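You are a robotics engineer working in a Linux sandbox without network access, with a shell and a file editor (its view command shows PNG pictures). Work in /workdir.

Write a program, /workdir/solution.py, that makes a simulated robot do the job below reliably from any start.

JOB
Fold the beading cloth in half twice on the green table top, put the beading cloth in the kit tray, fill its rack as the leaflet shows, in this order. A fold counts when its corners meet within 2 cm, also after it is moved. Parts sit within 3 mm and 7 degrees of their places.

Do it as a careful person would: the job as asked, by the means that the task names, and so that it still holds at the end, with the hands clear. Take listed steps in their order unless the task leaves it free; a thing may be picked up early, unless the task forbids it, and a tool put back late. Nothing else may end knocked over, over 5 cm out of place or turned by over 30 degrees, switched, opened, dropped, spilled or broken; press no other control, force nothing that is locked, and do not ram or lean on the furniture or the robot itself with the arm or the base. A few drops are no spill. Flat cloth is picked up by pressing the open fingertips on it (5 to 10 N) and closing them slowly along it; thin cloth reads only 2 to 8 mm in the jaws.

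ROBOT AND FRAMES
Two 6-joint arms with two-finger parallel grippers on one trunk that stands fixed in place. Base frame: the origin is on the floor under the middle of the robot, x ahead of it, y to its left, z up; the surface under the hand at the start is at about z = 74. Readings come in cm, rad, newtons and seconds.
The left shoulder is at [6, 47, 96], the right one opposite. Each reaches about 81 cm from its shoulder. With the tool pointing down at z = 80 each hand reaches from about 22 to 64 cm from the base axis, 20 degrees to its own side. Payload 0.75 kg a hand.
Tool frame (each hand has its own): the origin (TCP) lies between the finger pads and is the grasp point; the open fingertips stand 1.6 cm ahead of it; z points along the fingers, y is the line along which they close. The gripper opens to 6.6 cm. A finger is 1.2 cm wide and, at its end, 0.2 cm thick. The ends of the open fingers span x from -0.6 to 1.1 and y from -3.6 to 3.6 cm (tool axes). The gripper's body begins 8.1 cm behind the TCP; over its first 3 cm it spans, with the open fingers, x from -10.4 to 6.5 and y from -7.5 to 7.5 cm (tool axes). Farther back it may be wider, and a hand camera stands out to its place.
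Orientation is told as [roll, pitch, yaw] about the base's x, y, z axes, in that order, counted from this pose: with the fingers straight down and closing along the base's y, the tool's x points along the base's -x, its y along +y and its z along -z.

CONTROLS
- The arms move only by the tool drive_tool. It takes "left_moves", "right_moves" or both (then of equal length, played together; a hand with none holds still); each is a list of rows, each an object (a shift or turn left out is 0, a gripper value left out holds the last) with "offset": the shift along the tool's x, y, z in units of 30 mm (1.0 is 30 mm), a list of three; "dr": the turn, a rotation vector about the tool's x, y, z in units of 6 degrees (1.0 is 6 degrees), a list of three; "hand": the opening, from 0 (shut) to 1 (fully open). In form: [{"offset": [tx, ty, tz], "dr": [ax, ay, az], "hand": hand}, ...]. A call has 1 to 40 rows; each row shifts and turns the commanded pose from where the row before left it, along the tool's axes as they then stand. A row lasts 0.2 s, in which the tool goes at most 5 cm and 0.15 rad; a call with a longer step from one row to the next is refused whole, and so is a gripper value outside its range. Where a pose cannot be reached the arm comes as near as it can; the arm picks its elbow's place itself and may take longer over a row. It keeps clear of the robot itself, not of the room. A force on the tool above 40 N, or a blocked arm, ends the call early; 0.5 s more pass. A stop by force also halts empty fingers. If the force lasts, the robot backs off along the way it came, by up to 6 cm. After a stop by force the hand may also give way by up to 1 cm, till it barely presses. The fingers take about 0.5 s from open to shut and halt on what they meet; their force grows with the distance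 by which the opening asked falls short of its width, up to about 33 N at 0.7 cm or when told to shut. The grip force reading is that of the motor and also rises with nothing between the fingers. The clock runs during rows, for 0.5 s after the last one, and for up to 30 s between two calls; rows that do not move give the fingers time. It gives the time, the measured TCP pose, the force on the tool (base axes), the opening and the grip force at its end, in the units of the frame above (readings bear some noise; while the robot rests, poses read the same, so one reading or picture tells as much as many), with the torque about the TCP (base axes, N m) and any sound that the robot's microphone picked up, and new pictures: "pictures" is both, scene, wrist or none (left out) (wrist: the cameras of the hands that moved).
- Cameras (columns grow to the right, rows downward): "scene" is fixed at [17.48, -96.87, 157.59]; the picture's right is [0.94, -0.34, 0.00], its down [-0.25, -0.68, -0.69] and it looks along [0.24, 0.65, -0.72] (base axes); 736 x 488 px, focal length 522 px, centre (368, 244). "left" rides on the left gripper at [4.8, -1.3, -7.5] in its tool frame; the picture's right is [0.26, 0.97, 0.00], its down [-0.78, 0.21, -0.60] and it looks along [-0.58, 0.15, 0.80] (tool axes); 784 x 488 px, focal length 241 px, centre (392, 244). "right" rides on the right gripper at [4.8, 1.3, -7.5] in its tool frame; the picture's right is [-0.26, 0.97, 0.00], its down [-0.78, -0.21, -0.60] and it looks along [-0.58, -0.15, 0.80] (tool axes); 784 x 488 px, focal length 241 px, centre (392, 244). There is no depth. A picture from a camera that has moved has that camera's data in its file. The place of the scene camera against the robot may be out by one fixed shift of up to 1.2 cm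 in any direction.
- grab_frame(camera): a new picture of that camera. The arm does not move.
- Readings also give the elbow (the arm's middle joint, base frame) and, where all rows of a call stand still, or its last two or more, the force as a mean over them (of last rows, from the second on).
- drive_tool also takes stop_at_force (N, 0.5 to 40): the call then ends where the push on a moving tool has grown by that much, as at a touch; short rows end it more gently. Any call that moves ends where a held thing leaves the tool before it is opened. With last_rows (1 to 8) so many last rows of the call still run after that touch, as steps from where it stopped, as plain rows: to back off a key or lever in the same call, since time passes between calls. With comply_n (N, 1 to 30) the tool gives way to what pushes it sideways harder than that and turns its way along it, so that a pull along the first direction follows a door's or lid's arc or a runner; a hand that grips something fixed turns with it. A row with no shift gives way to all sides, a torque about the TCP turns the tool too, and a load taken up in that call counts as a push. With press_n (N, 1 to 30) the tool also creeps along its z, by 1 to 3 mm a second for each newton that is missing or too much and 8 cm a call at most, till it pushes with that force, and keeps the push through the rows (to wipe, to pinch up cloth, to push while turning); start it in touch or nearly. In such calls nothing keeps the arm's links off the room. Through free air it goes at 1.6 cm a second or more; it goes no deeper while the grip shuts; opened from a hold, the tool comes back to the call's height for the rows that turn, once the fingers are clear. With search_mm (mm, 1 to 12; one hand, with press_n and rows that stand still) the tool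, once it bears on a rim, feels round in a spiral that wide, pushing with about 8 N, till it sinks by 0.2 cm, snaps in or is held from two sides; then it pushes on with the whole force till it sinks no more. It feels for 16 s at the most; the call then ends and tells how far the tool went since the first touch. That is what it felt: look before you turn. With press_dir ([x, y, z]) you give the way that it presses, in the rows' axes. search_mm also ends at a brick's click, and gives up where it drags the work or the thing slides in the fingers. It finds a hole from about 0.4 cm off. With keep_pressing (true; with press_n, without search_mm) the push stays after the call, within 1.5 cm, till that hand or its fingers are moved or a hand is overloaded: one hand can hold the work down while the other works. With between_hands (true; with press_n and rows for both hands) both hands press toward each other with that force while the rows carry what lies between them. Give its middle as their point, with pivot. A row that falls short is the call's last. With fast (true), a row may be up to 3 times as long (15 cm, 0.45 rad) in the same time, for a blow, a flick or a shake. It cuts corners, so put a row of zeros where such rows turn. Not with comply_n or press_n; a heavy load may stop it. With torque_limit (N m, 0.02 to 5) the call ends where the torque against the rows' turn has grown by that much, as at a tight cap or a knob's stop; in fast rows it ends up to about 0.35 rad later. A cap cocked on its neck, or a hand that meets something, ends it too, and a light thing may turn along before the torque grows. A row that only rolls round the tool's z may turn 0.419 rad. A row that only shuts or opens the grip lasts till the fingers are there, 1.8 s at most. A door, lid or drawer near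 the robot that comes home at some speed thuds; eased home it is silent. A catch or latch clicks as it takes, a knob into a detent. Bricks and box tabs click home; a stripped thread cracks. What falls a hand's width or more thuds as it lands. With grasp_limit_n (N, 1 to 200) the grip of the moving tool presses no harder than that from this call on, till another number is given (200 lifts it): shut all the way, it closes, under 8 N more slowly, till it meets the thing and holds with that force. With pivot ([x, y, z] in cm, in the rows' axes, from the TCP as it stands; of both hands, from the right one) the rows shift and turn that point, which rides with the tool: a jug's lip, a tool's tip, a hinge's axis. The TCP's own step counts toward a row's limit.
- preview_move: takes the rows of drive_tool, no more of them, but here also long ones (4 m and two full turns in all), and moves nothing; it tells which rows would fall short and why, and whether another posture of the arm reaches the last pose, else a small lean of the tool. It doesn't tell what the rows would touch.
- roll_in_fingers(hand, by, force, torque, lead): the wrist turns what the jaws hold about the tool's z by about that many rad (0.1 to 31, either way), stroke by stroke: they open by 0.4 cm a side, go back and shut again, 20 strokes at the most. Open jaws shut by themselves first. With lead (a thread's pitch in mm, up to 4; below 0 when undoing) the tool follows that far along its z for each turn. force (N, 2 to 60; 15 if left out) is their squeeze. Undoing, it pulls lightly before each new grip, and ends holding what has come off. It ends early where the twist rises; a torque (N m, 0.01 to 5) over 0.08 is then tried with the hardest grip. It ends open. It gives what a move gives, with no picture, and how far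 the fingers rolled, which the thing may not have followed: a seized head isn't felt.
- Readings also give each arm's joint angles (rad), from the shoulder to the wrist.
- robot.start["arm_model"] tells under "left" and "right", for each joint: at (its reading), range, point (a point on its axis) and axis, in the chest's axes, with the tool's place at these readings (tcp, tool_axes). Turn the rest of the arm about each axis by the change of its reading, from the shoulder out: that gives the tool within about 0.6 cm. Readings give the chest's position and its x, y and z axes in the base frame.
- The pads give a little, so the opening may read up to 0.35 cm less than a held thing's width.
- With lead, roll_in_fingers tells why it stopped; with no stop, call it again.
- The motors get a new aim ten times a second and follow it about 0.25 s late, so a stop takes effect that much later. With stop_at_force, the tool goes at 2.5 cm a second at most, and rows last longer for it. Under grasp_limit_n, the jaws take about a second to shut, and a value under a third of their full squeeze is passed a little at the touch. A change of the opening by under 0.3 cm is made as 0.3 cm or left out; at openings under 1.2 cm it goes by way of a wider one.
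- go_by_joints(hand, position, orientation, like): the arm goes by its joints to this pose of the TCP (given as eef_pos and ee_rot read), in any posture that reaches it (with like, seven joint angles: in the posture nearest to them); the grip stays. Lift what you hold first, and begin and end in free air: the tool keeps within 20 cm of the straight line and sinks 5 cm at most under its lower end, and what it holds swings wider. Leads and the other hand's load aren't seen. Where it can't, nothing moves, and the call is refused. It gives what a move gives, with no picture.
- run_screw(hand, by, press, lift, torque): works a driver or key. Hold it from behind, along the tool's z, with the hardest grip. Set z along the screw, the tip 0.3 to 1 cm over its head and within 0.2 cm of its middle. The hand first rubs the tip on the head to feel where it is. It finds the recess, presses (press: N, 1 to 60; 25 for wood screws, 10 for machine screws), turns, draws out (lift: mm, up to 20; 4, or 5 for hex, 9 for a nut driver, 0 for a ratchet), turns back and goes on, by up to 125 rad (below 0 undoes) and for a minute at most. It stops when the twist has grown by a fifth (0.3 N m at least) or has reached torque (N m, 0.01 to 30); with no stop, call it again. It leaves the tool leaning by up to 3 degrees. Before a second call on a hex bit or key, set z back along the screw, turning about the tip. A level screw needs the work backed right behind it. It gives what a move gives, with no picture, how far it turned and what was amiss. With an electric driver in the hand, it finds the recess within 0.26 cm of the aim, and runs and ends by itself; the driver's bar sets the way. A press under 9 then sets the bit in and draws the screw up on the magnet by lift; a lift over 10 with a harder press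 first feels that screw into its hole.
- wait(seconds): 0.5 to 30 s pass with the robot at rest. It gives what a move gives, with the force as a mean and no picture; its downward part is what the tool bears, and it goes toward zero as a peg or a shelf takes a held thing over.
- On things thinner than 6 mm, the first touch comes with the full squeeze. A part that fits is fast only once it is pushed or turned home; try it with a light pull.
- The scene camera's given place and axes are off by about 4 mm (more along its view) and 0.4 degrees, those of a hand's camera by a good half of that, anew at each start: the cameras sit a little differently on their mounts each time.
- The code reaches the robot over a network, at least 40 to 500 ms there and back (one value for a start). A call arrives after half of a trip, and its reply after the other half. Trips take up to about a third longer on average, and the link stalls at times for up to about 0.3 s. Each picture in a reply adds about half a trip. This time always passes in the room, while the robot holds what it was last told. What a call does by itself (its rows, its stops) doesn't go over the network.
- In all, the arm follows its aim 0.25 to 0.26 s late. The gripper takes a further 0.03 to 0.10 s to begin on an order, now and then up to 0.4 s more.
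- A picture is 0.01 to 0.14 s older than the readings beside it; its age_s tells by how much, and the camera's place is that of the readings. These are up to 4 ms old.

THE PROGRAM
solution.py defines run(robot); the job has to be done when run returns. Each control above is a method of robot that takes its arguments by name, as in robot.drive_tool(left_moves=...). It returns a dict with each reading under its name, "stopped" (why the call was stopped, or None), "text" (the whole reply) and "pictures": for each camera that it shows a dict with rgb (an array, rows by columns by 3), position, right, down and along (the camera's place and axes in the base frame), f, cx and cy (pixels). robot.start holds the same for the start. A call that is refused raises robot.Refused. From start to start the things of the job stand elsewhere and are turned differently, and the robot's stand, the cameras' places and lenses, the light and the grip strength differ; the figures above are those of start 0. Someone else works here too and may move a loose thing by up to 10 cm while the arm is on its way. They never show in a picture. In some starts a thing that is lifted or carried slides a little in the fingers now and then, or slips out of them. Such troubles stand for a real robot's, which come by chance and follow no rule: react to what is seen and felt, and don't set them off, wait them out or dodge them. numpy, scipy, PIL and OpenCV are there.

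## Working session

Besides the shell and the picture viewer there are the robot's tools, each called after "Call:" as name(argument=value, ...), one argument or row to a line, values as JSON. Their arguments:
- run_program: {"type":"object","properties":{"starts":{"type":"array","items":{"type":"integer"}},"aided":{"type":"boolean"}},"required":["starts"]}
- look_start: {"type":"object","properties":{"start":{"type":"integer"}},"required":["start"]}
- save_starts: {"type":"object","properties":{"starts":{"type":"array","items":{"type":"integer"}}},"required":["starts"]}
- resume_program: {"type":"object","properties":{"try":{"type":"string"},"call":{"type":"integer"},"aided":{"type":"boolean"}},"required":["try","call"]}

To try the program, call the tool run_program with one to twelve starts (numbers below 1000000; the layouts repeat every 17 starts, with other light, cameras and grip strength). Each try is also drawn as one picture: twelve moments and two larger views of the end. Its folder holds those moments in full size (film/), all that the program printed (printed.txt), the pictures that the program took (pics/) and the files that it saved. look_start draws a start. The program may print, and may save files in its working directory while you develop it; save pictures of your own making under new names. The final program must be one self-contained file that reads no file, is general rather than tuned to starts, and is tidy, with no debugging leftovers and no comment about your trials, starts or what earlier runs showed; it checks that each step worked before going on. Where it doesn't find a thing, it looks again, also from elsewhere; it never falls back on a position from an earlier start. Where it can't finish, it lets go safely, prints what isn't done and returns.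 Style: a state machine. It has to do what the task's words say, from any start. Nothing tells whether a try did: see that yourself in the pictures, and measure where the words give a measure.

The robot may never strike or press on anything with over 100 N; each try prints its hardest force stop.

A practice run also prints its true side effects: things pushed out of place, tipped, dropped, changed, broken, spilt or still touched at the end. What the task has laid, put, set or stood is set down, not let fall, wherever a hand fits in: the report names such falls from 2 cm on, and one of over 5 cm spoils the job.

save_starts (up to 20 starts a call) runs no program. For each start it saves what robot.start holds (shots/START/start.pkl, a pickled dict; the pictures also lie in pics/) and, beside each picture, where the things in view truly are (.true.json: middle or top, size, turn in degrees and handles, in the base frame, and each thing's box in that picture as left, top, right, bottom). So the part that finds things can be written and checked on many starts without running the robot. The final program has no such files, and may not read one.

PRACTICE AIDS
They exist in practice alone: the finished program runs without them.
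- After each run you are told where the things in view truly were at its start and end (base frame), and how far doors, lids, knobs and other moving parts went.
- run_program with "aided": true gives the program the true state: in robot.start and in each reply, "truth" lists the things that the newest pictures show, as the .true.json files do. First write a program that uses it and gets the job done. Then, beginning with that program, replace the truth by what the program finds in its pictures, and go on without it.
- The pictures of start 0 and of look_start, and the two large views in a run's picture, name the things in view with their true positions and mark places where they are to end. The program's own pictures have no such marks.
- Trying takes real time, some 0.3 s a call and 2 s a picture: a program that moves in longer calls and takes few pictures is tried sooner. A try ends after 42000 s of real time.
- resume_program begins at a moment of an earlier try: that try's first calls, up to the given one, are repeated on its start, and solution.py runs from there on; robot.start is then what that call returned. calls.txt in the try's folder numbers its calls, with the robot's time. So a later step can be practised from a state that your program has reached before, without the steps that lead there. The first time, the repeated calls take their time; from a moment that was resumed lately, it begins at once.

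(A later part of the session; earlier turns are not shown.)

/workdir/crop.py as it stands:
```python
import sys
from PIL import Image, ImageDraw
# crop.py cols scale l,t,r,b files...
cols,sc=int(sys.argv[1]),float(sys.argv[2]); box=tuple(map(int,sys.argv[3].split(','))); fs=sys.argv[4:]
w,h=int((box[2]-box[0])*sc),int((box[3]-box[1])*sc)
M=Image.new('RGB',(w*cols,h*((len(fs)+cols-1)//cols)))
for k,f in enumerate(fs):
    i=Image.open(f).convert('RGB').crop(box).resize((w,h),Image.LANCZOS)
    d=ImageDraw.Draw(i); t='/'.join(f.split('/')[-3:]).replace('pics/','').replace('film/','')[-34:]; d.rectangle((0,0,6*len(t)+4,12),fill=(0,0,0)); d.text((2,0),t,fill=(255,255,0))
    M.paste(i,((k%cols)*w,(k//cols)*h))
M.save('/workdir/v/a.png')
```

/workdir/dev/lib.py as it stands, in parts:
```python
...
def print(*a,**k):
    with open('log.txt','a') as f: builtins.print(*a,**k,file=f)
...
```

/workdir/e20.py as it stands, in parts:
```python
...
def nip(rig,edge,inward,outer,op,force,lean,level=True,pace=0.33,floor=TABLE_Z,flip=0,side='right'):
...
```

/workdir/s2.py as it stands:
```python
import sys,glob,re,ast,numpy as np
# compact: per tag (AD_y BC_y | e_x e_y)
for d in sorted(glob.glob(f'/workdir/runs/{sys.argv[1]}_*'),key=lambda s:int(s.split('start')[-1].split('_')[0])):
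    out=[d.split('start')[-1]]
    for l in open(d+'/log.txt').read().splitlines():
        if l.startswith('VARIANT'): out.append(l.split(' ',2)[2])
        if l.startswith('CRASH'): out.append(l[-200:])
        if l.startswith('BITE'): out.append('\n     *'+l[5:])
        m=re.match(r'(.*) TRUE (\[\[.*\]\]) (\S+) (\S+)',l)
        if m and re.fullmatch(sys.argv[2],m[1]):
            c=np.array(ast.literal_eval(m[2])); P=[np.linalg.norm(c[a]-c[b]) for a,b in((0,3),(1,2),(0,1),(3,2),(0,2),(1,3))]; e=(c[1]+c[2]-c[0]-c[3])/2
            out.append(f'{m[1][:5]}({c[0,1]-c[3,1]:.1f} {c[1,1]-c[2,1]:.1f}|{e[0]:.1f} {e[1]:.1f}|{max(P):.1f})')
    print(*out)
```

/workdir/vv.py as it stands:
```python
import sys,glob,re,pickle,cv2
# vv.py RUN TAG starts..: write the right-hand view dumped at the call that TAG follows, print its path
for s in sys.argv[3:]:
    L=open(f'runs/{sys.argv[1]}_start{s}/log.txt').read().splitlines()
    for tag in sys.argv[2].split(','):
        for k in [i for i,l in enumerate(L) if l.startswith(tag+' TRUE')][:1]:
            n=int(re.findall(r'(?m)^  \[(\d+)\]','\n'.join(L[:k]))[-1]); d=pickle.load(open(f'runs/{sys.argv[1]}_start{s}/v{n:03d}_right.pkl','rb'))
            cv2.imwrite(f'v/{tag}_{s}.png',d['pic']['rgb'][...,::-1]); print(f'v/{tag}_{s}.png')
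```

Call:
run_program(
  starts=[0,1,2,3,4,5,6,7,8,10,12,13],
  aided=true,
)

```text
start 0: the program ran to its end; ended at 142 s after 58 calls; force stops 0; side effects: none; picture: runs/027_start0/film.png
truly, at the start (base frame, cm): beading cloth middle [44.0, -3.5, 74.1], its own corners [[25.8, 11.6, 74.1], [28.9, -20.6, 74.1], [61.1, -18.0, 74.1], [58.0, 14.2, 74.1]], 100% lying open; green table top top [54.5, -2.0, 74.0], turned -90.0 degrees; kit tray top [50.0, -35.5, 74.5], turned -90.0 degrees; sample tube middle [43.9, 29.5, 77.2], turned -24.0 degrees; sample tube middle [60.3, 28.6, 77.2], turned 61.0 degrees; sample tube middle [33.1, 22.4, 77.2], turned 148.0 degrees; needle case middle [43.4, 19.3, 77.2], turned -96.0 degrees; thread bobbin middle [27.0, 18.9, 75.1], turned 99.0 degrees; thread bobbin middle [48.9, 23.3, 75.1], turned 152.0 degrees; beeswax cake middle [55.8, 21.7, 75.7], turned -166.0 degrees; kit tray middle [46.0, -35.5, 77.5], turned -90.0 degrees
truly, at the end (base frame, cm): beading cloth middle [49.1, -35.5, 75.0], its own corners [[41.4, -27.1, 74.8], [41.5, -27.7, 74.9], [41.4, -28.3, 75.3], [41.7, -27.7, 74.6]], 27% lying open; green table top top [54.5, -2.0, 74.0], turned -90.0 degrees; kit tray top [50.0, -35.5, 74.5], turned -90.0 degrees; sample tube middle [43.9, 29.5, 77.2], turned -24.0 degrees; sample tube middle [60.3, 28.6, 77.2], turned 61.0 degrees; sample tube middle [33.1, 22.4, 77.2], turned 148.0 degrees; thread bobbin middle [27.0, 18.9, 75.1], turned 99.0 degrees; beeswax cake middle [55.8, 21.7, 75.7], turned -166.0 degrees; kit tray middle [46.0, -35.5, 77.5], turned -90.0 degrees; leaflet middle [74.0, -37.3, 87.3], turned -91.0 degrees

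start 1: the program ran to its end; ended at 157 s after 65 calls; force stops 0; side effects: none; picture: runs/027_start1/film.png
truly, at the start (base frame, cm): beading cloth middle [43.1, -0.8, 74.1], its own corners [[25.3, 14.8, 74.1], [27.6, -17.5, 74.1], [59.9, -15.7, 74.1], [57.5, 16.5, 74.1]], 100% lying open; green table top top [54.5, -2.0, 74.0], turned -90.0 degrees; kit tray top [50.0, -35.5, 74.5], turned -90.0 degrees; sample tube middle [45.4, 28.0, 77.2], turned -21.0 degrees; sample tube middle [46.6, 37.7, 77.2], turned -137.0 degrees; sample tube middle [60.1, 34.9, 77.2], turned 57.0 degrees; needle case middle [29.8, 27.4, 77.2], turned -75.0 degrees; thread bobbin middle [39.8, 34.6, 75.1], turned -140.0 degrees; thread bobbin middle [30.2, 40.5, 75.1], turned 169.0 degrees; beeswax cake middle [35.4, 22.7, 75.7], turned -44.0 degrees; kit tray middle [46.0, -35.5, 77.5], turned -90.0 degrees
truly, at the end (base frame, cm): beading cloth middle [49.0, -36.6, 75.0], its own corners [[41.0, -28.6, 74.8], [41.1, -29.0, 74.9], [41.0, -29.7, 75.1], [41.4, -29.1, 74.6]], 27% lying open; green table top top [54.5, -2.0, 74.0], turned -90.0 degrees; kit tray top [50.0, -35.5, 74.5], turned -90.0 degrees; sample tube middle [45.4, 28.0, 77.2], turned -21.0 degrees; sample tube middle [46.6, 37.7, 77.2], turned -137.0 degrees; sample tube middle [60.1, 34.9, 77.2], turned 57.0 degrees; needle case middle [29.8, 27.4, 77.2], turned -75.0 degrees; thread bobbin middle [39.8, 34.6, 75.1], turned -140.0 degrees; thread bobbin middle [30.2, 40.5, 75.1], turned 169.0 degrees; beeswax cake middle [35.4, 22.7, 75.7], turned -44.0 degrees; kit tray middle [46.0, -35.5, 77.5], turned -90.0 degrees; leaflet middle [74.1, -39.2, 87.3], turned -89.0 degrees

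start 2: the program ran to its end; ended at 154 s after 65 calls; force stops 0; side effects: none; picture: runs/027_start2/film.png
truly, at the start (base frame, cm): beading cloth middle [38.9, 1.9, 74.1], its own corners [[21.8, 18.2, 74.1], [22.9, -14.2, 74.1], [55.2, -13.7, 74.1], [54.1, 18.6, 74.1]], 100% lying open; green table top top [49.5, 3.0, 74.0], turned -90.0 degrees; kit tray top [45.0, -30.5, 74.5], turned -90.0 degrees; sample tube middle [32.9, 26.0, 77.2], turned 72.0 degrees; sample tube middle [52.4, 30.8, 77.2], turned -77.0 degrees; sample tube middle [32.3, 40.4, 77.2], turned -54.0 degrees; needle case middle [37.2, 35.8, 77.2], turned -64.0 degrees; thread bobbin middle [37.5, 29.0, 75.1], turned 85.0 degrees; thread bobbin middle [44.9, 41.6, 75.1], turned 65.0 degrees; beeswax cake middle [36.6, 55.4, 75.7], turned 62.0 degrees; kit tray middle [41.0, -30.5, 77.5], turned -90.0 degrees
truly, at the end (base frame, cm): beading cloth middle [43.7, -30.7, 75.0], its own corners [[35.7, -22.9, 74.8], [35.6, -23.3, 74.9], [35.6, -23.7, 75.1], [36.0, -23.5, 74.6]], 27% lying open; green table top top [49.5, 3.0, 74.0], turned -90.0 degrees; kit tray top [45.0, -30.5, 74.5], turned -90.0 degrees; sample tube middle [32.9, 26.0, 77.2], turned 72.0 degrees; sample tube middle [52.4, 30.8, 77.2], turned -77.0 degrees; sample tube middle [32.3, 40.4, 77.2], turned -54.0 degrees; needle case middle [37.2, 35.8, 77.2], turned -64.0 degrees; thread bobbin middle [37.5, 29.0, 75.1], turned 85.0 degrees; thread bobbin middle [44.9, 41.6, 75.1], turned 65.0 degrees; beeswax cake middle [36.6, 55.4, 75.7], turned 62.0 degrees; kit tray middle [41.0, -30.5, 77.5], turned -90.0 degrees; leaflet middle [69.4, -31.2, 87.3], turned -91.0 degrees

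start 3: the program ran to its end; ended at 140 s after 59 calls; force stops 0; side effects: none; picture: runs/027_start3/film.png
truly, at the start (base frame, cm): beading cloth middle [45.4, -3.2, 74.1], its own corners [[26.7, 11.4, 74.1], [30.9, -20.7, 74.1], [63.0, -17.2, 74.1], [58.8, 14.9, 74.1]], 100% lying open; green table top top [54.5, -2.0, 74.0], turned -90.0 degrees; kit tray top [50.0, -35.5, 74.5], turned -90.0 degrees; sample tube middle [42.2, 32.1, 77.2], turned 40.0 degrees; sample tube middle [35.0, 19.2, 77.2], turned -174.0 degrees; sample tube middle [40.8, 19.1, 77.2], turned 44.0 degrees; needle case middle [33.6, 35.0, 77.2], turned -117.0 degrees; thread bobbin middle [35.0, 44.6, 75.1], turned 138.0 degrees; thread bobbin middle [48.4, 41.5, 75.1], turned -67.0 degrees; beeswax cake middle [30.6, 26.5, 75.7], turned -24.0 degrees; kit tray middle [46.0, -35.5, 77.5], turned -90.0 degrees
truly, at the end (base frame, cm): beading cloth middle [49.0, -35.3, 75.0], its own corners [[41.2, -27.3, 74.8], [40.9, -27.8, 74.9], [41.1, -28.1, 75.1], [41.5, -27.9, 74.6]], 26% lying open; green table top top [54.5, -2.0, 74.0], turned -90.0 degrees; kit tray top [50.0, -35.5, 74.5], turned -90.0 degrees; sample tube middle [42.2, 32.1, 77.2], turned 40.0 degrees; sample tube middle [35.0, 19.2, 77.2], turned -174.0 degrees; sample tube middle [40.8, 19.1, 77.2], turned 44.0 degrees; needle case middle [33.6, 35.0, 77.2], turned -117.0 degrees; thread bobbin middle [35.0, 44.6, 75.1], turned 138.0 degrees; thread bobbin middle [48.4, 41.5, 75.1], turned -67.0 degrees; beeswax cake middle [30.6, 26.5, 75.7], turned -24.0 degrees; kit tray middle [46.0, -35.5, 77.5], turned -90.0 degrees; leaflet middle [74.9, -37.8, 87.3], turned -90.0 degrees

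start 4: the program ran to its end; ended at 142 s after 62 calls; force stops 0; side effects: none; picture: runs/027_start4/film.png
truly, at the start (base frame, cm): beading cloth middle [44.9, -0.8, 74.1], its own corners [[27.8, 15.5, 74.1], [28.8, -16.8, 74.1], [61.1, -16.4, 74.1], [60.1, 15.9, 74.1]], 100% lying open; green table top top [54.5, -2.0, 74.0], turned -90.0 degrees; kit tray top [50.0, -35.5, 74.5], turned -90.0 degrees; sample tube middle [32.6, 49.4, 77.2], turned -91.0 degrees; sample tube middle [34.0, 26.2, 77.2], turned 34.0 degrees; sample tube middle [37.0, 38.4, 77.2], turned -169.0 degrees; needle case middle [47.4, 19.1, 77.2], turned -80.0 degrees; thread bobbin middle [37.8, 47.8, 75.1], turned -40.0 degrees; thread bobbin middle [43.0, 23.6, 75.1], turned -31.0 degrees; beeswax cake middle [56.9, 22.9, 75.7], turned -15.0 degrees; kit tray middle [46.0, -35.5, 77.5], turned -90.0 degrees
truly, at the end (base frame, cm): beading cloth middle [49.1, -34.5, 75.0], its own corners [[41.4, -26.4, 74.8], [41.1, -27.0, 74.9], [41.0, -27.5, 75.2], [41.6, -27.1, 74.6]], 27% lying open; green table top top [54.5, -2.0, 74.0], turned -90.0 degrees; kit tray top [50.0, -35.5, 74.5], turned -90.0 degrees; sample tube middle [32.6, 49.4, 77.2], turned -91.0 degrees; sample tube middle [34.0, 26.2, 77.2], turned 34.0 degrees; sample tube middle [37.0, 38.4, 77.2], turned -169.0 degrees; needle case middle [47.4, 19.1, 77.2], turned -80.0 degrees; thread bobbin middle [37.8, 47.8, 75.1], turned -40.0 degrees; thread bobbin middle [43.0, 23.6, 75.1], turned -31.0 degrees; beeswax cake middle [56.9, 22.9, 75.7], turned -15.0 degrees; kit tray middle [46.0, -35.5, 77.5], turned -90.0 degrees; leaflet middle [74.5, -33.6, 87.3], turned -89.0 degrees

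start 5: the program ran to its end; ended at 156 s after 58 calls; force stops 0; side effects: none; picture: runs/027_start5/film.png
truly, at the start (base frame, cm): beading cloth middle [44.7, -4.2, 74.1], its own corners [[28.2, 12.7, 74.1], [28.1, -19.7, 74.1], [60.4, -20.3, 74.1], [60.5, 11.9, 74.1]], 100% lying open; green table top top [54.5, -2.0, 74.0], turned -90.0 degrees; kit tray top [50.0, -35.5, 74.5], turned -90.0 degrees; sample tube middle [61.6, 25.1, 77.2], turned -39.0 degrees; sample tube middle [36.2, 20.5, 77.2], turned -32.0 degrees; sample tube middle [34.7, 45.3, 77.2], turned -157.0 degrees; needle case middle [44.9, 35.3, 77.2], turned -100.0 degrees; thread bobbin middle [27.2, 17.8, 75.1], turned -12.0 degrees; thread bobbin middle [55.8, 37.7, 75.1], turned -144.0 degrees; beeswax cake middle [32.0, 28.9, 75.7], turned 170.0 degrees; kit tray middle [46.0, -35.5, 77.5], turned -90.0 degrees
truly, at the end (base frame, cm): beading cloth middle [49.0, -36.3, 75.0], its own corners [[41.0, -28.1, 74.8], [41.0, -28.9, 74.9], [41.0, -29.4, 75.2], [41.4, -28.8, 74.6]], 27% lying open; green table top top [54.5, -2.0, 74.0], turned -90.0 degrees; kit tray top [50.0, -35.5, 74.5], turned -90.0 degrees; sample tube middle [61.6, 25.1, 77.2], turned -39.0 degrees; sample tube middle [36.2, 20.5, 77.2], turned -32.0 degrees; sample tube middle [34.7, 45.3, 77.2], turned -157.0 degrees; needle case middle [44.9, 35.3, 77.2], turned -100.0 degrees; thread bobbin middle [27.2, 17.8, 75.1], turned -12.0 degrees; beeswax cake middle [32.0, 28.9, 75.7], turned 170.0 degrees; kit tray middle [46.0, -35.5, 77.5], turned -90.0 degrees; leaflet middle [74.2, -27.9, 87.3], turned -90.0 degrees

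start 6: the program ran to its end; ended at 153 s after 64 calls; force stops 0; side effects: none; picture: runs/027_start6/film.png
truly, at the start (base frame, cm): beading cloth middle [49.6, 0.8, 74.1], its own corners [[32.3, 16.8, 74.1], [33.8, -15.5, 74.1], [66.1, -14.5, 74.1], [64.5, 17.7, 74.1]], 100% lying open; green table top top [59.5, 3.0, 74.0], turned -90.0 degrees; kit tray top [55.0, -30.5, 74.5], turned -90.0 degrees; sample tube middle [60.6, 35.7, 77.2], turned -172.0 degrees; sample tube middle [32.8, 32.9, 77.2], turned -83.0 degrees; sample tube middle [41.4, 51.8, 77.2], turned -52.0 degrees; needle case middle [38.1, 35.2, 77.2], turned -90.0 degrees; thread bobbin middle [56.8, 44.3, 75.1], turned 25.0 degrees; thread bobbin middle [52.5, 27.3, 75.1], turned -8.0 degrees; beeswax cake middle [34.6, 40.2, 75.7], turned -114.0 degrees; kit tray middle [51.0, -30.5, 77.5], turned -90.0 degrees
truly, at the end (base frame, cm): beading cloth middle [53.1, -30.3, 75.0], its own corners [[44.4, -23.5, 74.8], [44.3, -23.7, 74.9], [44.1, -24.2, 75.1], [45.0, -24.1, 74.6]], 27% lying open; green table top top [59.5, 3.0, 74.0], turned -90.0 degrees; kit tray top [55.0, -30.5, 74.5], turned -90.0 degrees; sample tube middle [60.6, 35.7, 77.2], turned -172.0 degrees; sample tube middle [32.8, 32.9, 77.2], turned -83.0 degrees; sample tube middle [41.4, 51.8, 77.2], turned -52.0 degrees; needle case middle [38.1, 35.2, 77.2], turned -90.0 degrees; thread bobbin middle [52.5, 27.3, 75.1], turned -8.0 degrees; beeswax cake middle [34.6, 40.2, 75.7], turned -114.0 degrees; kit tray middle [51.0, -30.5, 77.5], turned -90.0 degrees; leaflet middle [78.8, -32.4, 87.3], turned -90.0 degrees

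start 7: the program ran to its end; ended at 146 s after 61 calls; force stops 0; side effects: none; picture: runs/027_start7/film.png
truly, at the start (base frame, cm): beading cloth middle [46.6, -0.1, 74.1], its own corners [[28.6, 15.4, 74.1], [31.2, -16.9, 74.1], [63.5, -14.9, 74.1], [60.9, 17.3, 74.1]], 100% lying open; green table top top [54.5, -2.0, 74.0], turned -90.0 degrees; kit tray top [50.0, -35.5, 74.5], turned -90.0 degrees; sample tube middle [40.7, 50.4, 77.2], turned -14.0 degrees; sample tube middle [37.3, 21.2, 77.2], turned -54.0 degrees; sample tube middle [32.3, 37.8, 77.2], turned -124.0 degrees; needle case middle [42.7, 29.5, 77.2], turned -59.0 degrees; thread bobbin middle [55.3, 24.5, 75.1], turned -157.0 degrees; thread bobbin middle [45.2, 18.4, 75.1], turned -110.0 degrees; beeswax cake middle [29.3, 24.5, 75.7], turned 165.0 degrees
truly, at the end (base frame, cm): beading cloth middle [48.9, -36.0, 75.0], its own corners [[40.8, -28.2, 74.8], [40.5, -29.0, 74.9], [40.1, -30.3, 75.2], [41.1, -28.7, 74.6]], 28% lying open; green table top top [54.5, -2.0, 74.0], turned -90.0 degrees; kit tray top [50.0, -35.5, 74.5], turned -90.0 degrees; sample tube middle [40.7, 50.4, 77.2], turned -14.0 degrees; sample tube middle [37.3, 21.2, 77.2], turned -54.0 degrees; sample tube middle [32.3, 37.8, 77.2], turned -124.0 degrees; needle case middle [42.7, 29.5, 77.2], turned -59.0 degrees; thread bobbin middle [55.3, 24.5, 75.1], turned -157.0 degrees; thread bobbin middle [45.2, 18.4, 75.1], turned -110.0 degrees; beeswax cake middle [29.3, 24.5, 75.7], turned 165.0 degrees; kit tray middle [46.0, -35.5, 77.5], turned -90.0 degrees; leaflet middle [74.9, -37.0, 87.3], turned -90.0 degrees

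start 8: the program ran to its end; ended at 183 s after 68 calls; force stops 0; side effects: none; picture: runs/027_start8/film.png
truly, at the start (base frame, cm): beading cloth middle [44.5, -3.1, 74.1], its own corners [[25.3, 10.8, 74.1], [30.6, -21.1, 74.1], [62.6, -16.4, 74.1], [57.2, 15.5, 74.1]], 100% lying open; green table top top [54.5, -2.0, 74.0], turned -90.0 degrees; sample tube middle [35.0, 50.1, 77.2], turned 29.0 degrees; sample tube middle [27.0, 29.7, 77.2], turned 101.0 degrees; sample tube middle [38.7, 22.6, 77.2], turned -30.0 degrees; needle case middle [44.3, 35.8, 77.2], turned -113.0 degrees; thread bobbin middle [44.5, 44.1, 75.1], turned -5.0 degrees; thread bobbin middle [32.0, 31.2, 75.1], turned 139.0 degrees; beeswax cake middle [37.8, 35.9, 75.7], turned -123.0 degrees; kit tray middle [46.0, -35.5, 77.5], turned -90.0 degrees
truly, at the end (base frame, cm): beading cloth middle [49.0, -36.0, 75.0], its own corners [[41.3, -27.8, 74.8], [41.1, -28.6, 74.9], [41.0, -28.9, 75.1], [41.6, -28.4, 74.6]], 27% lying open; green table top top [54.5, -2.0, 74.0], turned -90.0 degrees; kit tray top [50.0, -35.5, 74.5], turned -90.0 degrees; sample tube middle [35.0, 50.1, 77.2], turned 29.0 degrees; sample tube middle [27.0, 29.7, 77.2], turned 101.0 degrees; sample tube middle [38.7, 22.6, 77.2], turned -30.0 degrees; needle case middle [44.3, 35.8, 77.2], turned -113.0 degrees; thread bobbin middle [44.5, 44.1, 75.1], turned -5.0 degrees; thread bobbin middle [32.0, 31.2, 75.1], turned 139.0 degrees; beeswax cake middle [37.8, 35.9, 75.7], turned -123.0 degrees; kit tray middle [46.0, -35.5, 77.5], turned -90.0 degrees; leaflet middle [73.9, -37.5, 87.3], turned -92.0 degrees

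start 10: the program ran to its end; ended at 165 s after 69 calls; force stops 0; side effects: none; picture: runs/027_start10/film.png
truly, at the start (base frame, cm): beading cloth middle [51.6, 9.9, 74.1], its own corners [[33.6, 25.4, 74.1], [36.2, -6.9, 74.1], [68.5, -4.9, 74.1], [65.9, 27.3, 74.1]], 100% lying open; green table top top [59.5, 8.0, 74.0], turned -90.0 degrees; kit tray top [55.0, -25.5, 74.5], turned -90.0 degrees; sample tube middle [44.2, 35.5, 77.2], turned 123.0 degrees; sample tube middle [41.8, 28.5, 77.2], turned 164.0 degrees; sample tube middle [56.7, 31.7, 77.2], turned -134.0 degrees; needle case middle [33.1, 35.3, 77.2], turned -56.0 degrees; thread bobbin middle [35.2, 27.9, 75.1], turned 140.0 degrees; thread bobbin middle [59.7, 55.6, 75.1], turned 47.0 degrees; beeswax cake middle [36.7, 45.4, 75.7], turned -88.0 degrees; kit tray middle [51.0, -25.5, 77.5], turned -90.0 degrees
truly, at the end (base frame, cm): beading cloth middle [53.5, -25.7, 75.0], its own corners [[45.8, -17.7, 74.8], [45.7, -17.9, 74.9], [45.6, -18.4, 75.2], [46.0, -18.7, 74.6]], 27% lying open; green table top top [59.5, 8.0, 74.0], turned -90.0 degrees; kit tray top [55.0, -25.5, 74.5], turned -90.0 degrees; sample tube middle [44.2, 35.5, 77.2], turned 123.0 degrees; sample tube middle [41.8, 28.5, 77.2], turned 164.0 degrees; sample tube middle [56.7, 31.7, 77.2], turned -134.0 degrees; needle case middle [33.1, 35.3, 77.2], turned -56.0 degrees; thread bobbin middle [35.2, 27.9, 75.1], turned 140.0 degrees; thread bobbin middle [59.7, 55.6, 75.1], turned 47.0 degrees; beeswax cake middle [36.7, 45.4, 75.7], turned -88.0 degrees; kit tray middle [51.0, -25.5, 77.5], turned -90.0 degrees; leaflet middle [79.0, -28.1, 87.3], turned -91.0 degrees

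start 12: the program ran to its end; ended at 137 s after 53 calls; force stops 0; side effects: none; picture: runs/027_start12/film.png
truly, at the start (base frame, cm): beading cloth middle [38.5, -6.9, 74.1], its own corners [[20.7, 8.8, 74.1], [22.9, -23.5, 74.1], [55.2, -21.9, 74.1], [53.0, 10.3, 74.1]], 100% lying open; green table top top [49.5, -7.0, 74.0], turned -90.0 degrees; sample tube middle [52.0, 35.1, 77.2], turned 145.0 degrees; sample tube middle [37.5, 31.7, 77.2], turned -78.0 degrees; sample tube middle [56.3, 22.1, 77.2], turned -84.0 degrees; needle case middle [26.5, 13.1, 77.2], turned -75.0 degrees; thread bobbin middle [36.5, 18.6, 75.1], turned 109.0 degrees; thread bobbin middle [37.9, 14.0, 75.1], turned 4.0 degrees; beeswax cake middle [45.7, 24.8, 75.7], turned 29.0 degrees; kit tray middle [41.0, -40.5, 77.5], turned -90.0 degrees
truly, at the end (base frame, cm): beading cloth middle [44.1, -40.8, 75.0], its own corners [[35.9, -33.1, 74.8], [35.6, -33.7, 74.9], [35.8, -34.2, 75.1], [36.5, -33.8, 74.6]], 27% lying open; green table top top [49.5, -7.0, 74.0], turned -90.0 degrees; kit tray top [45.0, -40.5, 74.5], turned -90.0 degrees; sample tube middle [52.0, 35.1, 77.2], turned 145.0 degrees; sample tube middle [37.5, 31.7, 77.2], turned -78.0 degrees; sample tube middle [56.3, 22.1, 77.2], turned -84.0 degrees; needle case middle [26.5, 13.1, 77.2], turned -75.0 degrees; thread bobbin middle [36.5, 18.6, 75.1], turned 109.0 degrees; thread bobbin middle [37.9, 14.0, 75.1], turned 4.0 degrees; beeswax cake middle [45.7, 24.8, 75.7], turned 29.0 degrees; kit tray middle [41.0, -40.5, 77.5], turned -90.0 degrees; leaflet middle [69.3, -39.0, 87.3], turned -91.0 degrees

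start 13: the program ran to its end; ended at 153 s after 62 calls; force stops 0; side effects: none; picture: runs/027_start13/film.png
truly, at the start (base frame, cm): beading cloth middle [46.6, 9.9, 74.1], its own corners [[28.6, 25.4, 74.1], [31.2, -6.9, 74.1], [63.5, -4.9, 74.1], [60.9, 27.3, 74.1]], 100% lying open; green table top top [54.5, 8.0, 74.0], turned -90.0 degrees; kit tray top [50.0, -25.5, 74.5], turned -90.0 degrees; sample tube middle [63.4, 32.3, 77.2], turned -65.0 degrees; sample tube middle [36.7, 34.4, 77.2], turned 143.0 degrees; sample tube middle [28.7, 40.2, 77.2], turned -104.0 degrees; needle case middle [35.3, 43.7, 77.2], turned -66.0 degrees; thread bobbin middle [43.2, 38.9, 75.1], turned -78.0 degrees; beeswax cake middle [59.2, 39.1, 75.7], turned -39.0 degrees; kit tray middle [46.0, -25.5, 77.5], turned -90.0 degrees
truly, at the end (base frame, cm): beading cloth middle [48.9, -26.4, 75.0], its own corners [[41.4, -18.2, 74.8], [41.2, -18.3, 74.9], [41.2, -18.6, 75.1], [41.8, -18.9, 74.6]], 26% lying open; green table top top [54.5, 8.0, 74.0], turned -90.0 degrees; kit tray top [50.0, -25.5, 74.5], turned -90.0 degrees; sample tube middle [63.4, 32.3, 77.2], turned -65.0 degrees; sample tube middle [36.7, 34.4, 77.2], turned 143.0 degrees; sample tube middle [28.7, 40.2, 77.2], turned -104.0 degrees; needle case middle [35.3, 43.7, 77.2], turned -66.0 degrees; thread bobbin middle [43.2, 38.9, 75.1], turned -78.0 degrees; thread bobbin middle [30.2, 34.4, 75.1], turned 158.0 degrees; beeswax cake middle [59.2, 39.1, 75.7], turned -39.0 degrees; kit tray middle [46.0, -25.5, 77.5], turned -90.0 degrees; leaflet middle [74.5, -28.5, 87.3], turned -89.0 degrees
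```

```bash
cd /workdir; python3 s2.py 027 'FOLD2|SW1|moved|shut|up|BACK|END'
```

```text
0 FOLD2(1.0 0.3|-0.0 -0.4|1.1) 1 moved(1.0 0.3|0.1 -0.3|1.2) shut(1.0 0.6|-0.0 -0.5|1.4) 
     *42 4.0 3.4 0 o 0.36 z0 0.16 z 0.88 b 3.1 up(0.9 0.6|-0.0 -0.5|1.3) BACK(1.0 0.7|0.0 -0.6|1.5) moved(0.9 0.7|-0.0 -0.5|1.4) shut(0.9 0.7|0.0 -0.5|1.4) 
     *32 4.6 2.4 0 o 0.32 z0 0.11 z 0.52 b 1.9 up(1.0 0.7|0.1 -0.5|1.5) END(0.6 0.6|-0.1 -0.6|1.3)
1 FOLD2(0.8 0.5|0.1 0.2|1.0) 5 moved(0.8 0.6|-0.0 0.3|1.1) shut(0.8 0.6|0.0 0.2|1.0) 
     *42 4.0 2.0 1 o 0.35 z0 0.14 z 0.55 b 1.8 up(0.8 0.6|0.1 -0.0|0.9) BACK(0.8 0.8|0.0 -0.2|1.1) moved(0.7 0.8|0.0 -0.3|1.1) shut(0.8 0.7|-0.0 -0.2|1.1) 
     *42 4.0 3.2 1 o 0.32 z0 0.15 z 0.70 b 2.9 up(0.8 0.7|-0.1 -0.1|1.0) END(0.5 0.7|-0.2 -0.5|1.1)
2 FOLD2(0.9 0.5|-0.1 0.2|1.0) 2 moved(0.9 0.5|-0.2 0.1|1.0) shut(0.9 0.6|-0.2 0.1|1.0) 
     *42 4.0 3.2 1 o 0.35 z0 0.13 z 0.84 b 2.9 up(1.0 0.5|-0.2 0.2|1.0) BACK(0.9 0.5|-0.2 0.1|1.0) moved(0.9 0.5|-0.2 0.2|1.0) shut(0.9 0.6|-0.2 0.0|1.0) 
     *42 4.0 2.0 1 o 0.38 z0 0.15 z 0.77 b 2.0 up(0.9 0.5|-0.2 0.1|1.0) END(0.6 0.4|-0.2 -0.3|0.9)
3 FOLD2(0.8 0.3|-0.3 0.1|1.0) 1 moved(0.8 0.3|-0.4 0.1|1.0) shut(0.9 0.4|-0.3 0.1|1.0) 
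     *42 4.0 3.4 0 o 0.34 z0 0.30 z 1.02 b 3.1 up(0.9 0.3|-0.4 0.2|1.1) BACK(0.8 0.3|-0.4 0.0|1.0) moved(0.8 0.3|-0.4 0.0|1.0) shut(0.8 0.3|-0.4 -0.2|0.9) 
     *32 4.6 2.4 0 o 0.34 z0 0.25 z 0.90 b 1.9 up(0.9 0.3|-0.4 -0.1|1.0) END(0.6 0.3|-0.4 -0.4|0.9)
4 FOLD2(0.9 0.4|-0.3 0.0|0.9) 3 moved(0.9 0.4|-0.4 0.0|0.9) shut(0.9 0.5|-0.3 0.0|1.0) 
     *32 4.6 3.2 1 o 0.34 z0 0.29 z 0.70 b 2.8 up(0.9 0.5|-0.3 -0.2|1.0) BACK(0.9 0.5|-0.4 -0.3|1.1) moved(0.9 0.5|-0.4 -0.4|1.2) shut(0.9 0.5|-0.3 -0.4|1.2) 
     *42 4.0 2.2 0 o 0.37 z0 0.34 z 0.75 b 1.8 up(0.9 0.5|-0.3 -0.4|1.2) END(0.7 0.5|-0.5 -0.5|1.2)
5 FOLD2(0.9 0.5|-0.1 -0.5|1.2) 4 moved(0.9 0.5|-0.1 -0.5|1.2) shut(0.9 0.5|-0.0 -0.5|1.3) 
     *32 4.6 2.4 0 o 0.3 z0 0.22 z 0.88 b 2.0 up(0.9 0.4|-0.0 -0.5|1.2) BACK(0.9 0.5|-0.0 -0.5|1.3) moved(0.9 0.5|-0.0 -0.5|1.3) shut(0.9 0.5|-0.0 -0.5|1.3) 
     *42 4.0 3.4 0 o 0.3 z0 0.24 z 0.74 b 3.1 up(1.0 0.5|0.0 -0.4|1.3) END(0.7 0.5|-0.2 -0.7|1.4)
6 FOLD2(0.8 0.6|0.3 1.5|2.2) SW1(0.8 0.6|0.3 1.5|2.2) 3 moved(0.7 0.5|0.3 1.5|2.1) shut(0.7 0.5|0.2 1.4|2.0) 
     *32 4.6 3.2 1 o 0.32 z0 0.17 z 1.08 b 2.9 up(0.8 0.5|0.2 1.4|2.1) BACK(0.7 0.5|-0.0 1.2|1.8) moved(0.8 0.5|-0.0 1.2|1.9) shut(0.8 0.4|-0.2 0.4|1.1) 
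     *42 4.0 2.2 0 o 0.34 z0 0.22 z 0.67 b 1.8 up(0.7 0.4|-0.2 0.5|1.1) END(0.6 0.5|-0.5 -0.1|1.0)
7 FOLD2(0.8 0.4|-0.4 -0.4|1.1) 0 moved(0.8 0.4|-0.4 -0.4|1.1) shut(0.9 0.4|-0.4 -0.5|1.2) 
     *42 4.0 2.2 0 o 0.34 z0 0.17 z 0.58 b 1.9 up(0.8 0.4|-0.4 -0.5|1.2) BACK(0.9 0.3|-0.4 -0.5|1.2) moved(0.9 0.3|-0.3 -0.5|1.2) shut(0.8 0.5|-0.4 -0.5|1.2) 
     *32 4.6 3.2 1 o 0.43 z0 0.17 z 0.33 b 2.5 up(0.9 0.5|-0.4 -0.5|1.3) END(0.5 1.3|-0.7 -1.2|2.2)
8 FOLD2(0.8 0.2|-0.3 -0.2|0.9) SW1(0.8 0.2|-0.3 -0.2|0.9) 5 moved(0.9 0.3|-0.2 -0.2|1.0) shut(0.8 0.2|-0.3 -0.2|0.9) 
     *42 4.0 2.0 1 o 0.34 z0 0.38 z 0.84 b 1.9 up(0.9 0.3|-0.3 -0.2|0.9) BACK(0.8 0.2|-0.3 -0.2|0.9) moved(0.8 0.2|-0.2 -0.3|0.9) shut(0.8 0.2|-0.2 -0.2|0.9) 
     *42 4.0 3.2 1 o 0.32 z0 0.37 z 0.91 b 2.9 up(0.8 0.2|-0.2 -0.2|0.9) END(0.6 0.3|-0.4 -0.7|1.2)
10 FOLD2(1.0 0.5|-0.6 0.8|1.7) 2 moved(1.0 0.5|-0.6 0.9|1.8) shut(1.0 0.5|-0.6 0.8|1.7) 
     *42 4.0 3.2 1 o 0.32 z0 0.25 z 1.22 b 3.0 up(1.0 0.4|-0.6 0.9|1.8) BACK(0.9 0.5|-0.6 0.6|1.6) moved(0.9 0.5|-0.6 0.7|1.6) shut(0.9 0.6|-0.6 0.5|1.5) 
     *42 4.0 2.0 1 o 0.4 z0 0.27 z 0.65 b 1.3 up(1.0 0.5|-0.6 0.4|1.5) END(1.0 0.5|-0.2 0.1|1.0)
12 FOLD2(0.9 0.5|-0.3 0.1|1.1) 4 shut(0.9 0.5|-0.4 -0.1|1.0) 
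     *32 4.6 2.4 0 o 0.3 z0 0.11 z 0.84 b 2.0 up(0.9 0.5|-0.4 -0.1|1.0) BACK(0.8 0.5|-0.3 -0.1|1.1) moved(0.9 0.4|-0.3 -0.2|1.1) shut(0.8 0.4|-0.3 -0.2|1.0) 
     *42 4.0 3.4 0 o 0.33 z0 0.14 z 0.61 b 2.8 up(0.8 0.5|-0.3 -0.2|1.0) END(0.7 0.5|-0.5 -0.5|1.1)
13 FOLD2(0.9 0.4|-0.0 1.2|1.8) 0 moved(0.9 0.4|-0.1 1.1|1.8) shut(0.9 0.4|-0.1 0.9|1.6) 
     *42 4.0 2.2 0 o 0.76 z0 0.17 z 0.74 b 2.1 up(0.9 0.4|-0.0 0.9|1.5) BACK(0.9 0.4|-0.1 0.9|1.6) moved(0.9 0.4|-0.2 0.8|1.6) shut(0.8 0.4|-0.2 0.8|1.5) 
     *32 4.6 3.2 1 o 0.3 z0 0.13 z 1.00 b 3.1 up(0.9 0.5|-0.2 0.7|1.5) END(0.7 0.3|-0.4 0.1|0.9)
```

```bash
cd /workdir && python3 crop.py 4 0.75 130,0,650,400 $(python3 vv.py 027 END 0 1 2 3 4 5 6 7 8 10 12 13) && cat > t16.py <<'E'
import glob,re,ast,numpy as np
R=[]
for d in sorted(glob.glob('runs/02[5-7]_*')):
    L=open(d+'/log.txt').read().splitlines()
    g=lambda tag:[np.array(ast.literal_eval(re.match(r'.* TRUE (\[\[.*\]\])',l)[1])) for l in L if l.startswith(tag+' TRUE')][0]
    f=lambda tag:np.array(re.findall(r'-?\d+\.?\d*(?:e-?\d+)?',[l for l in L if l.startswith(tag)][0][len(tag):]),float)
    i=[k for k,l in enumerate(L) if l.startswith('TIP')][0]; roll=float(re.search(r'\] (-?[\d.]+) F',L[i-1])[1])
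    c=g('FOLD2'); e=(c[1]+c[2]-c[0]-c[3])/2; T=f('TIP'); dn=g('down2'); m=g('mid2'); nip=f('NIP'); A=f('OWNA')
    off=(0.05+0.3,0.15) if '025' in d else (0,0)
    print(d[5:],'lean %5.1f'%np.degrees(np.arcsin(np.clip(np.radians(roll),-1,1))),'e %5.2f %5.2f'%(e[0]-off[0],e[1]-off[1]),'tip-goal',np.round(T[:3]-T[3:],2),'ownA',A[:2],'out',nip[0],'Amoved %.2f %.2f'%((c[0]-m[0])[0],(c[0]-m[0])[1]),'goalA %.2f'%(T[4]-(m[0,1]+m[3,1])/2),'Bdn-goal %.2f'%((dn[1,1]+dn[2,1])/2-T[4]), 'mv',nip[-2])
E
python3 t16.py | sort -k3 -n
```

```text
026_start34 lean  -0.4 e -0.40 -0.20 tip-goal [ 0.14 -0.03  1.61] ownA [-0.11 -0.4 ] out -0.67 Amoved 0.00 0.00 goalA -3.17 Bdn-goal -1.58 mv 1.62
026_start37 lean  -0.4 e  0.10  0.10 tip-goal [ 0.14 -0.03  1.54] ownA [-0.12 -0.  ] out -0.81 Amoved 0.00 0.00 goalA -2.84 Bdn-goal -1.56 mv 1.8
026_start41 lean  -0.4 e -0.20 -0.30 tip-goal [ 0.32 -0.12  1.72] ownA [-0.06 -0.2 ] out -0.7 Amoved 0.00 0.10 goalA -3.09 Bdn-goal -1.66 mv 1.63
026_start35 lean  -0.3 e  0.00  0.05 tip-goal [ 0.45 -0.01  1.39] ownA [-0.27 -0.3 ] out -0.67 Amoved 0.00 0.10 goalA -3.19 Bdn-goal -1.61 mv 1.91
027_start3 lean  -0.3 e -0.35  0.15 tip-goal [ 0.24 -0.09  1.67] ownA [-0.29  0.1 ] out -0.63 Amoved 0.00 0.10 goalA -2.51 Bdn-goal -2.04 mv 1.81
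025_start34 lean  -0.2 e -0.15  0.45 tip-goal [ 0.15 -0.04  1.65] ownA [-0.06 -0.4 ] out -0.61 Amoved -0.10 0.10 goalA -2.95 Bdn-goal -4.75 mv 1.61
025_start37 lean  -0.2 e  0.25  0.90 tip-goal [ 0.27 -0.02  1.6 ] ownA [-0.21 -0.  ] out -0.68 Amoved -0.10 0.20 goalA -2.65 Bdn-goal -1.15 mv 1.69
026_start46 lean  -0.2 e -0.40  0.20 tip-goal [ 0.12 -0.03  1.85] ownA [-0.48  0.27] out -0.68 Amoved -0.10 0.10 goalA -2.53 Bdn-goal -2.17 mv 1.64
027_start0 lean  -0.2 e -0.00 -0.35 tip-goal [ 0.25 -0.03  1.67] ownA [-0.28 -0.35] out -0.76 Amoved -0.10 0.20 goalA -3.18 Bdn-goal -1.47 mv 1.67
027_start1 lean  -0.2 e  0.10  0.25 tip-goal [ 0.07 -0.06  1.76] ownA [-0.31 -0.3 ] out -0.61 Amoved -0.10 0.10 goalA -3.36 Bdn-goal -1.49 mv 1.88
027_start5 lean  -0.2 e -0.10 -0.50 tip-goal [0.17 0.03 1.72] ownA [-0.11 -0.35] out -0.79 Amoved -0.10 0.30 goalA -3.30 Bdn-goal -1.50 mv 1.82
027_start12 lean  -0.1 e -0.30  0.10 tip-goal [0.1  0.06 1.75] ownA [-0.36  0.22] out -0.7 Amoved 0.10 0.10 goalA -2.58 Bdn-goal -2.12 mv 1.68
027_start7 lean  -0.1 e -0.40 -0.40 tip-goal [ 0.1  -0.13  1.68] ownA [-0.01 -0.15] out -0.72 Amoved -0.10 0.10 goalA -2.96 Bdn-goal -2.09 mv 1.73
025_start36 lean   0.1 e  0.00  0.70 tip-goal [0.27 0.01 1.63] ownA [-0.18 -0.3 ] out -0.6 Amoved 0.00 0.20 goalA -3.00 Bdn-goal -1.25 mv 1.95
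026_start36 lean   0.1 e -0.35  0.30 tip-goal [0.07 0.22 1.74] ownA [-0.21 -0.29] out -0.73 Amoved 0.00 0.00 goalA -3.02 Bdn-goal -1.43 mv 1.85
026_start39 lean   0.1 e  0.20  0.40 tip-goal [ 0.16 -0.07  1.68] ownA [ 0.2  -0.25] out -0.71 Amoved 0.00 0.10 goalA -3.38 Bdn-goal -1.22 mv 1.73
027_start8 lean   0.1 e -0.25 -0.20 tip-goal [ 0.23 -0.04  1.72] ownA [-0.08 -0.35] out -0.63 Amoved 0.00 0.20 goalA -3.27 Bdn-goal -1.43 mv 1.85
027_start2 lean   0.2 e -0.15  0.20 tip-goal [ 0.11 -0.06  1.72] ownA [-0.33 -0.26] out -0.68 Amoved -0.10 0.10 goalA -3.05 Bdn-goal -1.50 mv 1.98
025_start39 lean   1.3 e  0.05  0.15 tip-goal [ 0.21 -0.14  1.71] ownA [ 0.07 -0.3 ] out -0.71 Amoved 0.00 0.00 goalA -3.08 Bdn-goal -1.37 mv 1.77
025_start35 lean   1.5 e  0.30  0.00 tip-goal [ 0.25 -0.29  1.65] ownA [-0.19 -0.2 ] out -0.65 Amoved 0.00 0.00 goalA -2.91 Bdn-goal -1.64 mv 1.89
025_start41 lean   1.5 e  0.25  0.05 tip-goal [ 0.33 -0.04  1.72] ownA [ 0.14 -0.  ] out -0.73 Amoved -0.30 0.40 goalA -2.63 Bdn-goal -1.87 mv 1.65
025_start46 lean   1.6 e -0.20  0.25 tip-goal [ 0.04 -0.08  1.74] ownA [-0.37  0.26] out -0.69 Amoved -0.10 0.00 goalA -2.28 Bdn-goal -2.32 mv 1.7
027_start4 lean   1.7 e -0.30  0.05 tip-goal [0.24 0.05 1.74] ownA [-0.13 -0.55] out -0.64 Amoved 0.00 0.20 goalA -3.55 Bdn-goal -1.20 mv 1.66
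025_start48 lean   1.8 e  0.20 -0.05 tip-goal [ 0.31 -0.16  1.79] ownA [-0.04 -0.25] out -0.69 Amoved 0.00 0.10 goalA -2.98 Bdn-goal -1.87 mv 1.8
026_start40 lean   9.2 e -0.45  0.20 tip-goal [ 0.21 -0.12  1.68] ownA [-0.14 -0.09] out -0.49 Amoved 0.00 0.20 goalA -3.14 Bdn-goal -2.51 mv 1.83
026_start57 lean   9.5 e  0.30 -0.05 tip-goal [ 0.5  -0.26  1.73] ownA [-0.2  -0.12] out -0.72 Amoved 0.00 0.20 goalA -3.20 Bdn-goal -1.70 mv 1.89
025_start47 lean  11.4 e -0.05  0.20 tip-goal [0.25 0.06 1.62] ownA [-0.17 -0.47] out -0.71 Amoved -0.20 0.50 goalA -3.49 Bdn-goal -1.86 mv 1.99
025_start45 lean  11.6 e  0.20  0.25 tip-goal [ 0.24 -0.16  1.76] ownA [ 0.24 -0.55] out -0.69 Amoved -0.10 0.10 goalA -3.24 Bdn-goal -2.11 mv 1.8
025_start40 lean  11.7 e  0.40  0.70 tip-goal [0.31 0.06 1.9 ] ownA [-0.22 -0.11] out -0.56 Amoved -0.20 0.60 goalA -3.08 Bdn-goal -1.72 mv 1.78
026_start45 lean  11.7 e  0.20  0.85 tip-goal [0.38 0.09 1.99] ownA [ 0.34 -0.6 ] out -0.64 Amoved 0.00 0.00 goalA -3.36 Bdn-goal -2.34 mv 1.78
027_start13 lean  11.7 e -0.05  1.15 tip-goal [0.24 0.11 1.77] ownA [-0.22 -0.46] out -0.62 Amoved 0.00 0.00 goalA -3.51 Bdn-goal -1.24 mv 1.97
026_start47 lean  11.8 e  0.30  1.15 tip-goal [0.22 0.09 1.83] ownA [-0.15 -0.46] out -0.61 Amoved -0.10 0.20 goalA -3.55 Bdn-goal -3.55 mv 1.97
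027_start6 lean  12.0 e  0.30  1.50 tip-goal [0.59 0.37 1.7 ] ownA [-0.01 -0.31] out -0.62 Amoved 0.00 0.10 goalA -3.43 Bdn-goal -1.82 mv 1.78
026_start44 lean  21.6 e -0.55  0.35 tip-goal [-0.06 -0.03  1.68] ownA [ 0.01 -0.32] out -0.62 Amoved 0.00 0.00 goalA -3.20 Bdn-goal -3.30 mv 1.9
027_start10 lean  22.2 e -0.60  0.75 tip-goal [-0.18  0.54  1.99] ownA [-0.13 -0.4 ] out -0.61 Amoved 0.10 0.30 goalA -3.35 Bdn-goal -2.80 mv 1.81
025_start44 lean  24.1 e -0.60  1.10 tip-goal [-0.14  0.28  1.88] ownA [-0.1  -0.38] out -0.57 Amoved 0.00 0.50 goalA -3.23 Bdn-goal -3.67 mv 1.87
```

View /workdir/v/a.png

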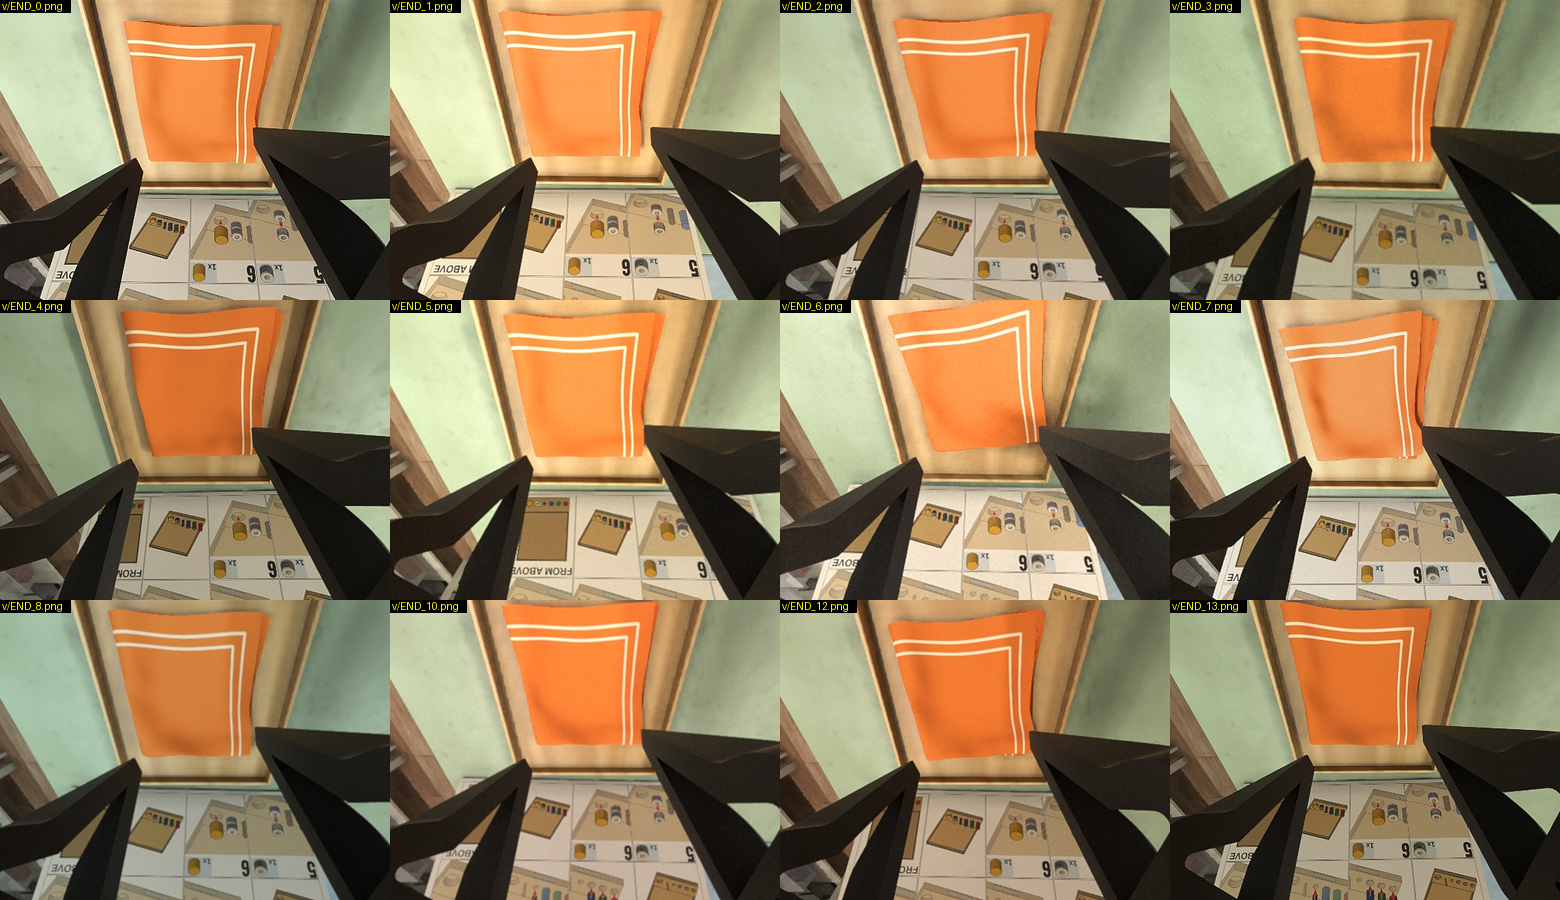

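```bash
cd /workdir
grep -h '^FOLD2 TRUE' runs/02[5-7]_*/log.txt | awk '{print $(NF-1)}' | sort | uniq -c | tr '\n' ' '; grep -l '^SW1' runs/02[4-7]_*/log.txt | tr '\n' ' '; python3 crop.py 4 0.75 130,0,650,400 $(python3 vv.py 027 FOLD2,SW1 6 8) $(python3 vv.py 026 FOLD2,SW1 34 37 40) $(python3 vv.py 027 FOLD2 0 10)
```

```text
      1 76.0       7 76.1      11 76.2       6 76.3       3 76.4       1 76.5       1 76.6       2 77.0       2 77.1       2 77.3 runs/024_start37/log.txt runs/024_start38/log.txt runs/024_start40/log.txt runs/024_start48/log.txt runs/025_start37/log.txt runs/026_start34/log.txt runs/026_start37/log.txt runs/026_start40/log.txt runs/027_start6/log.txt runs/027_start8/log.txt 
```

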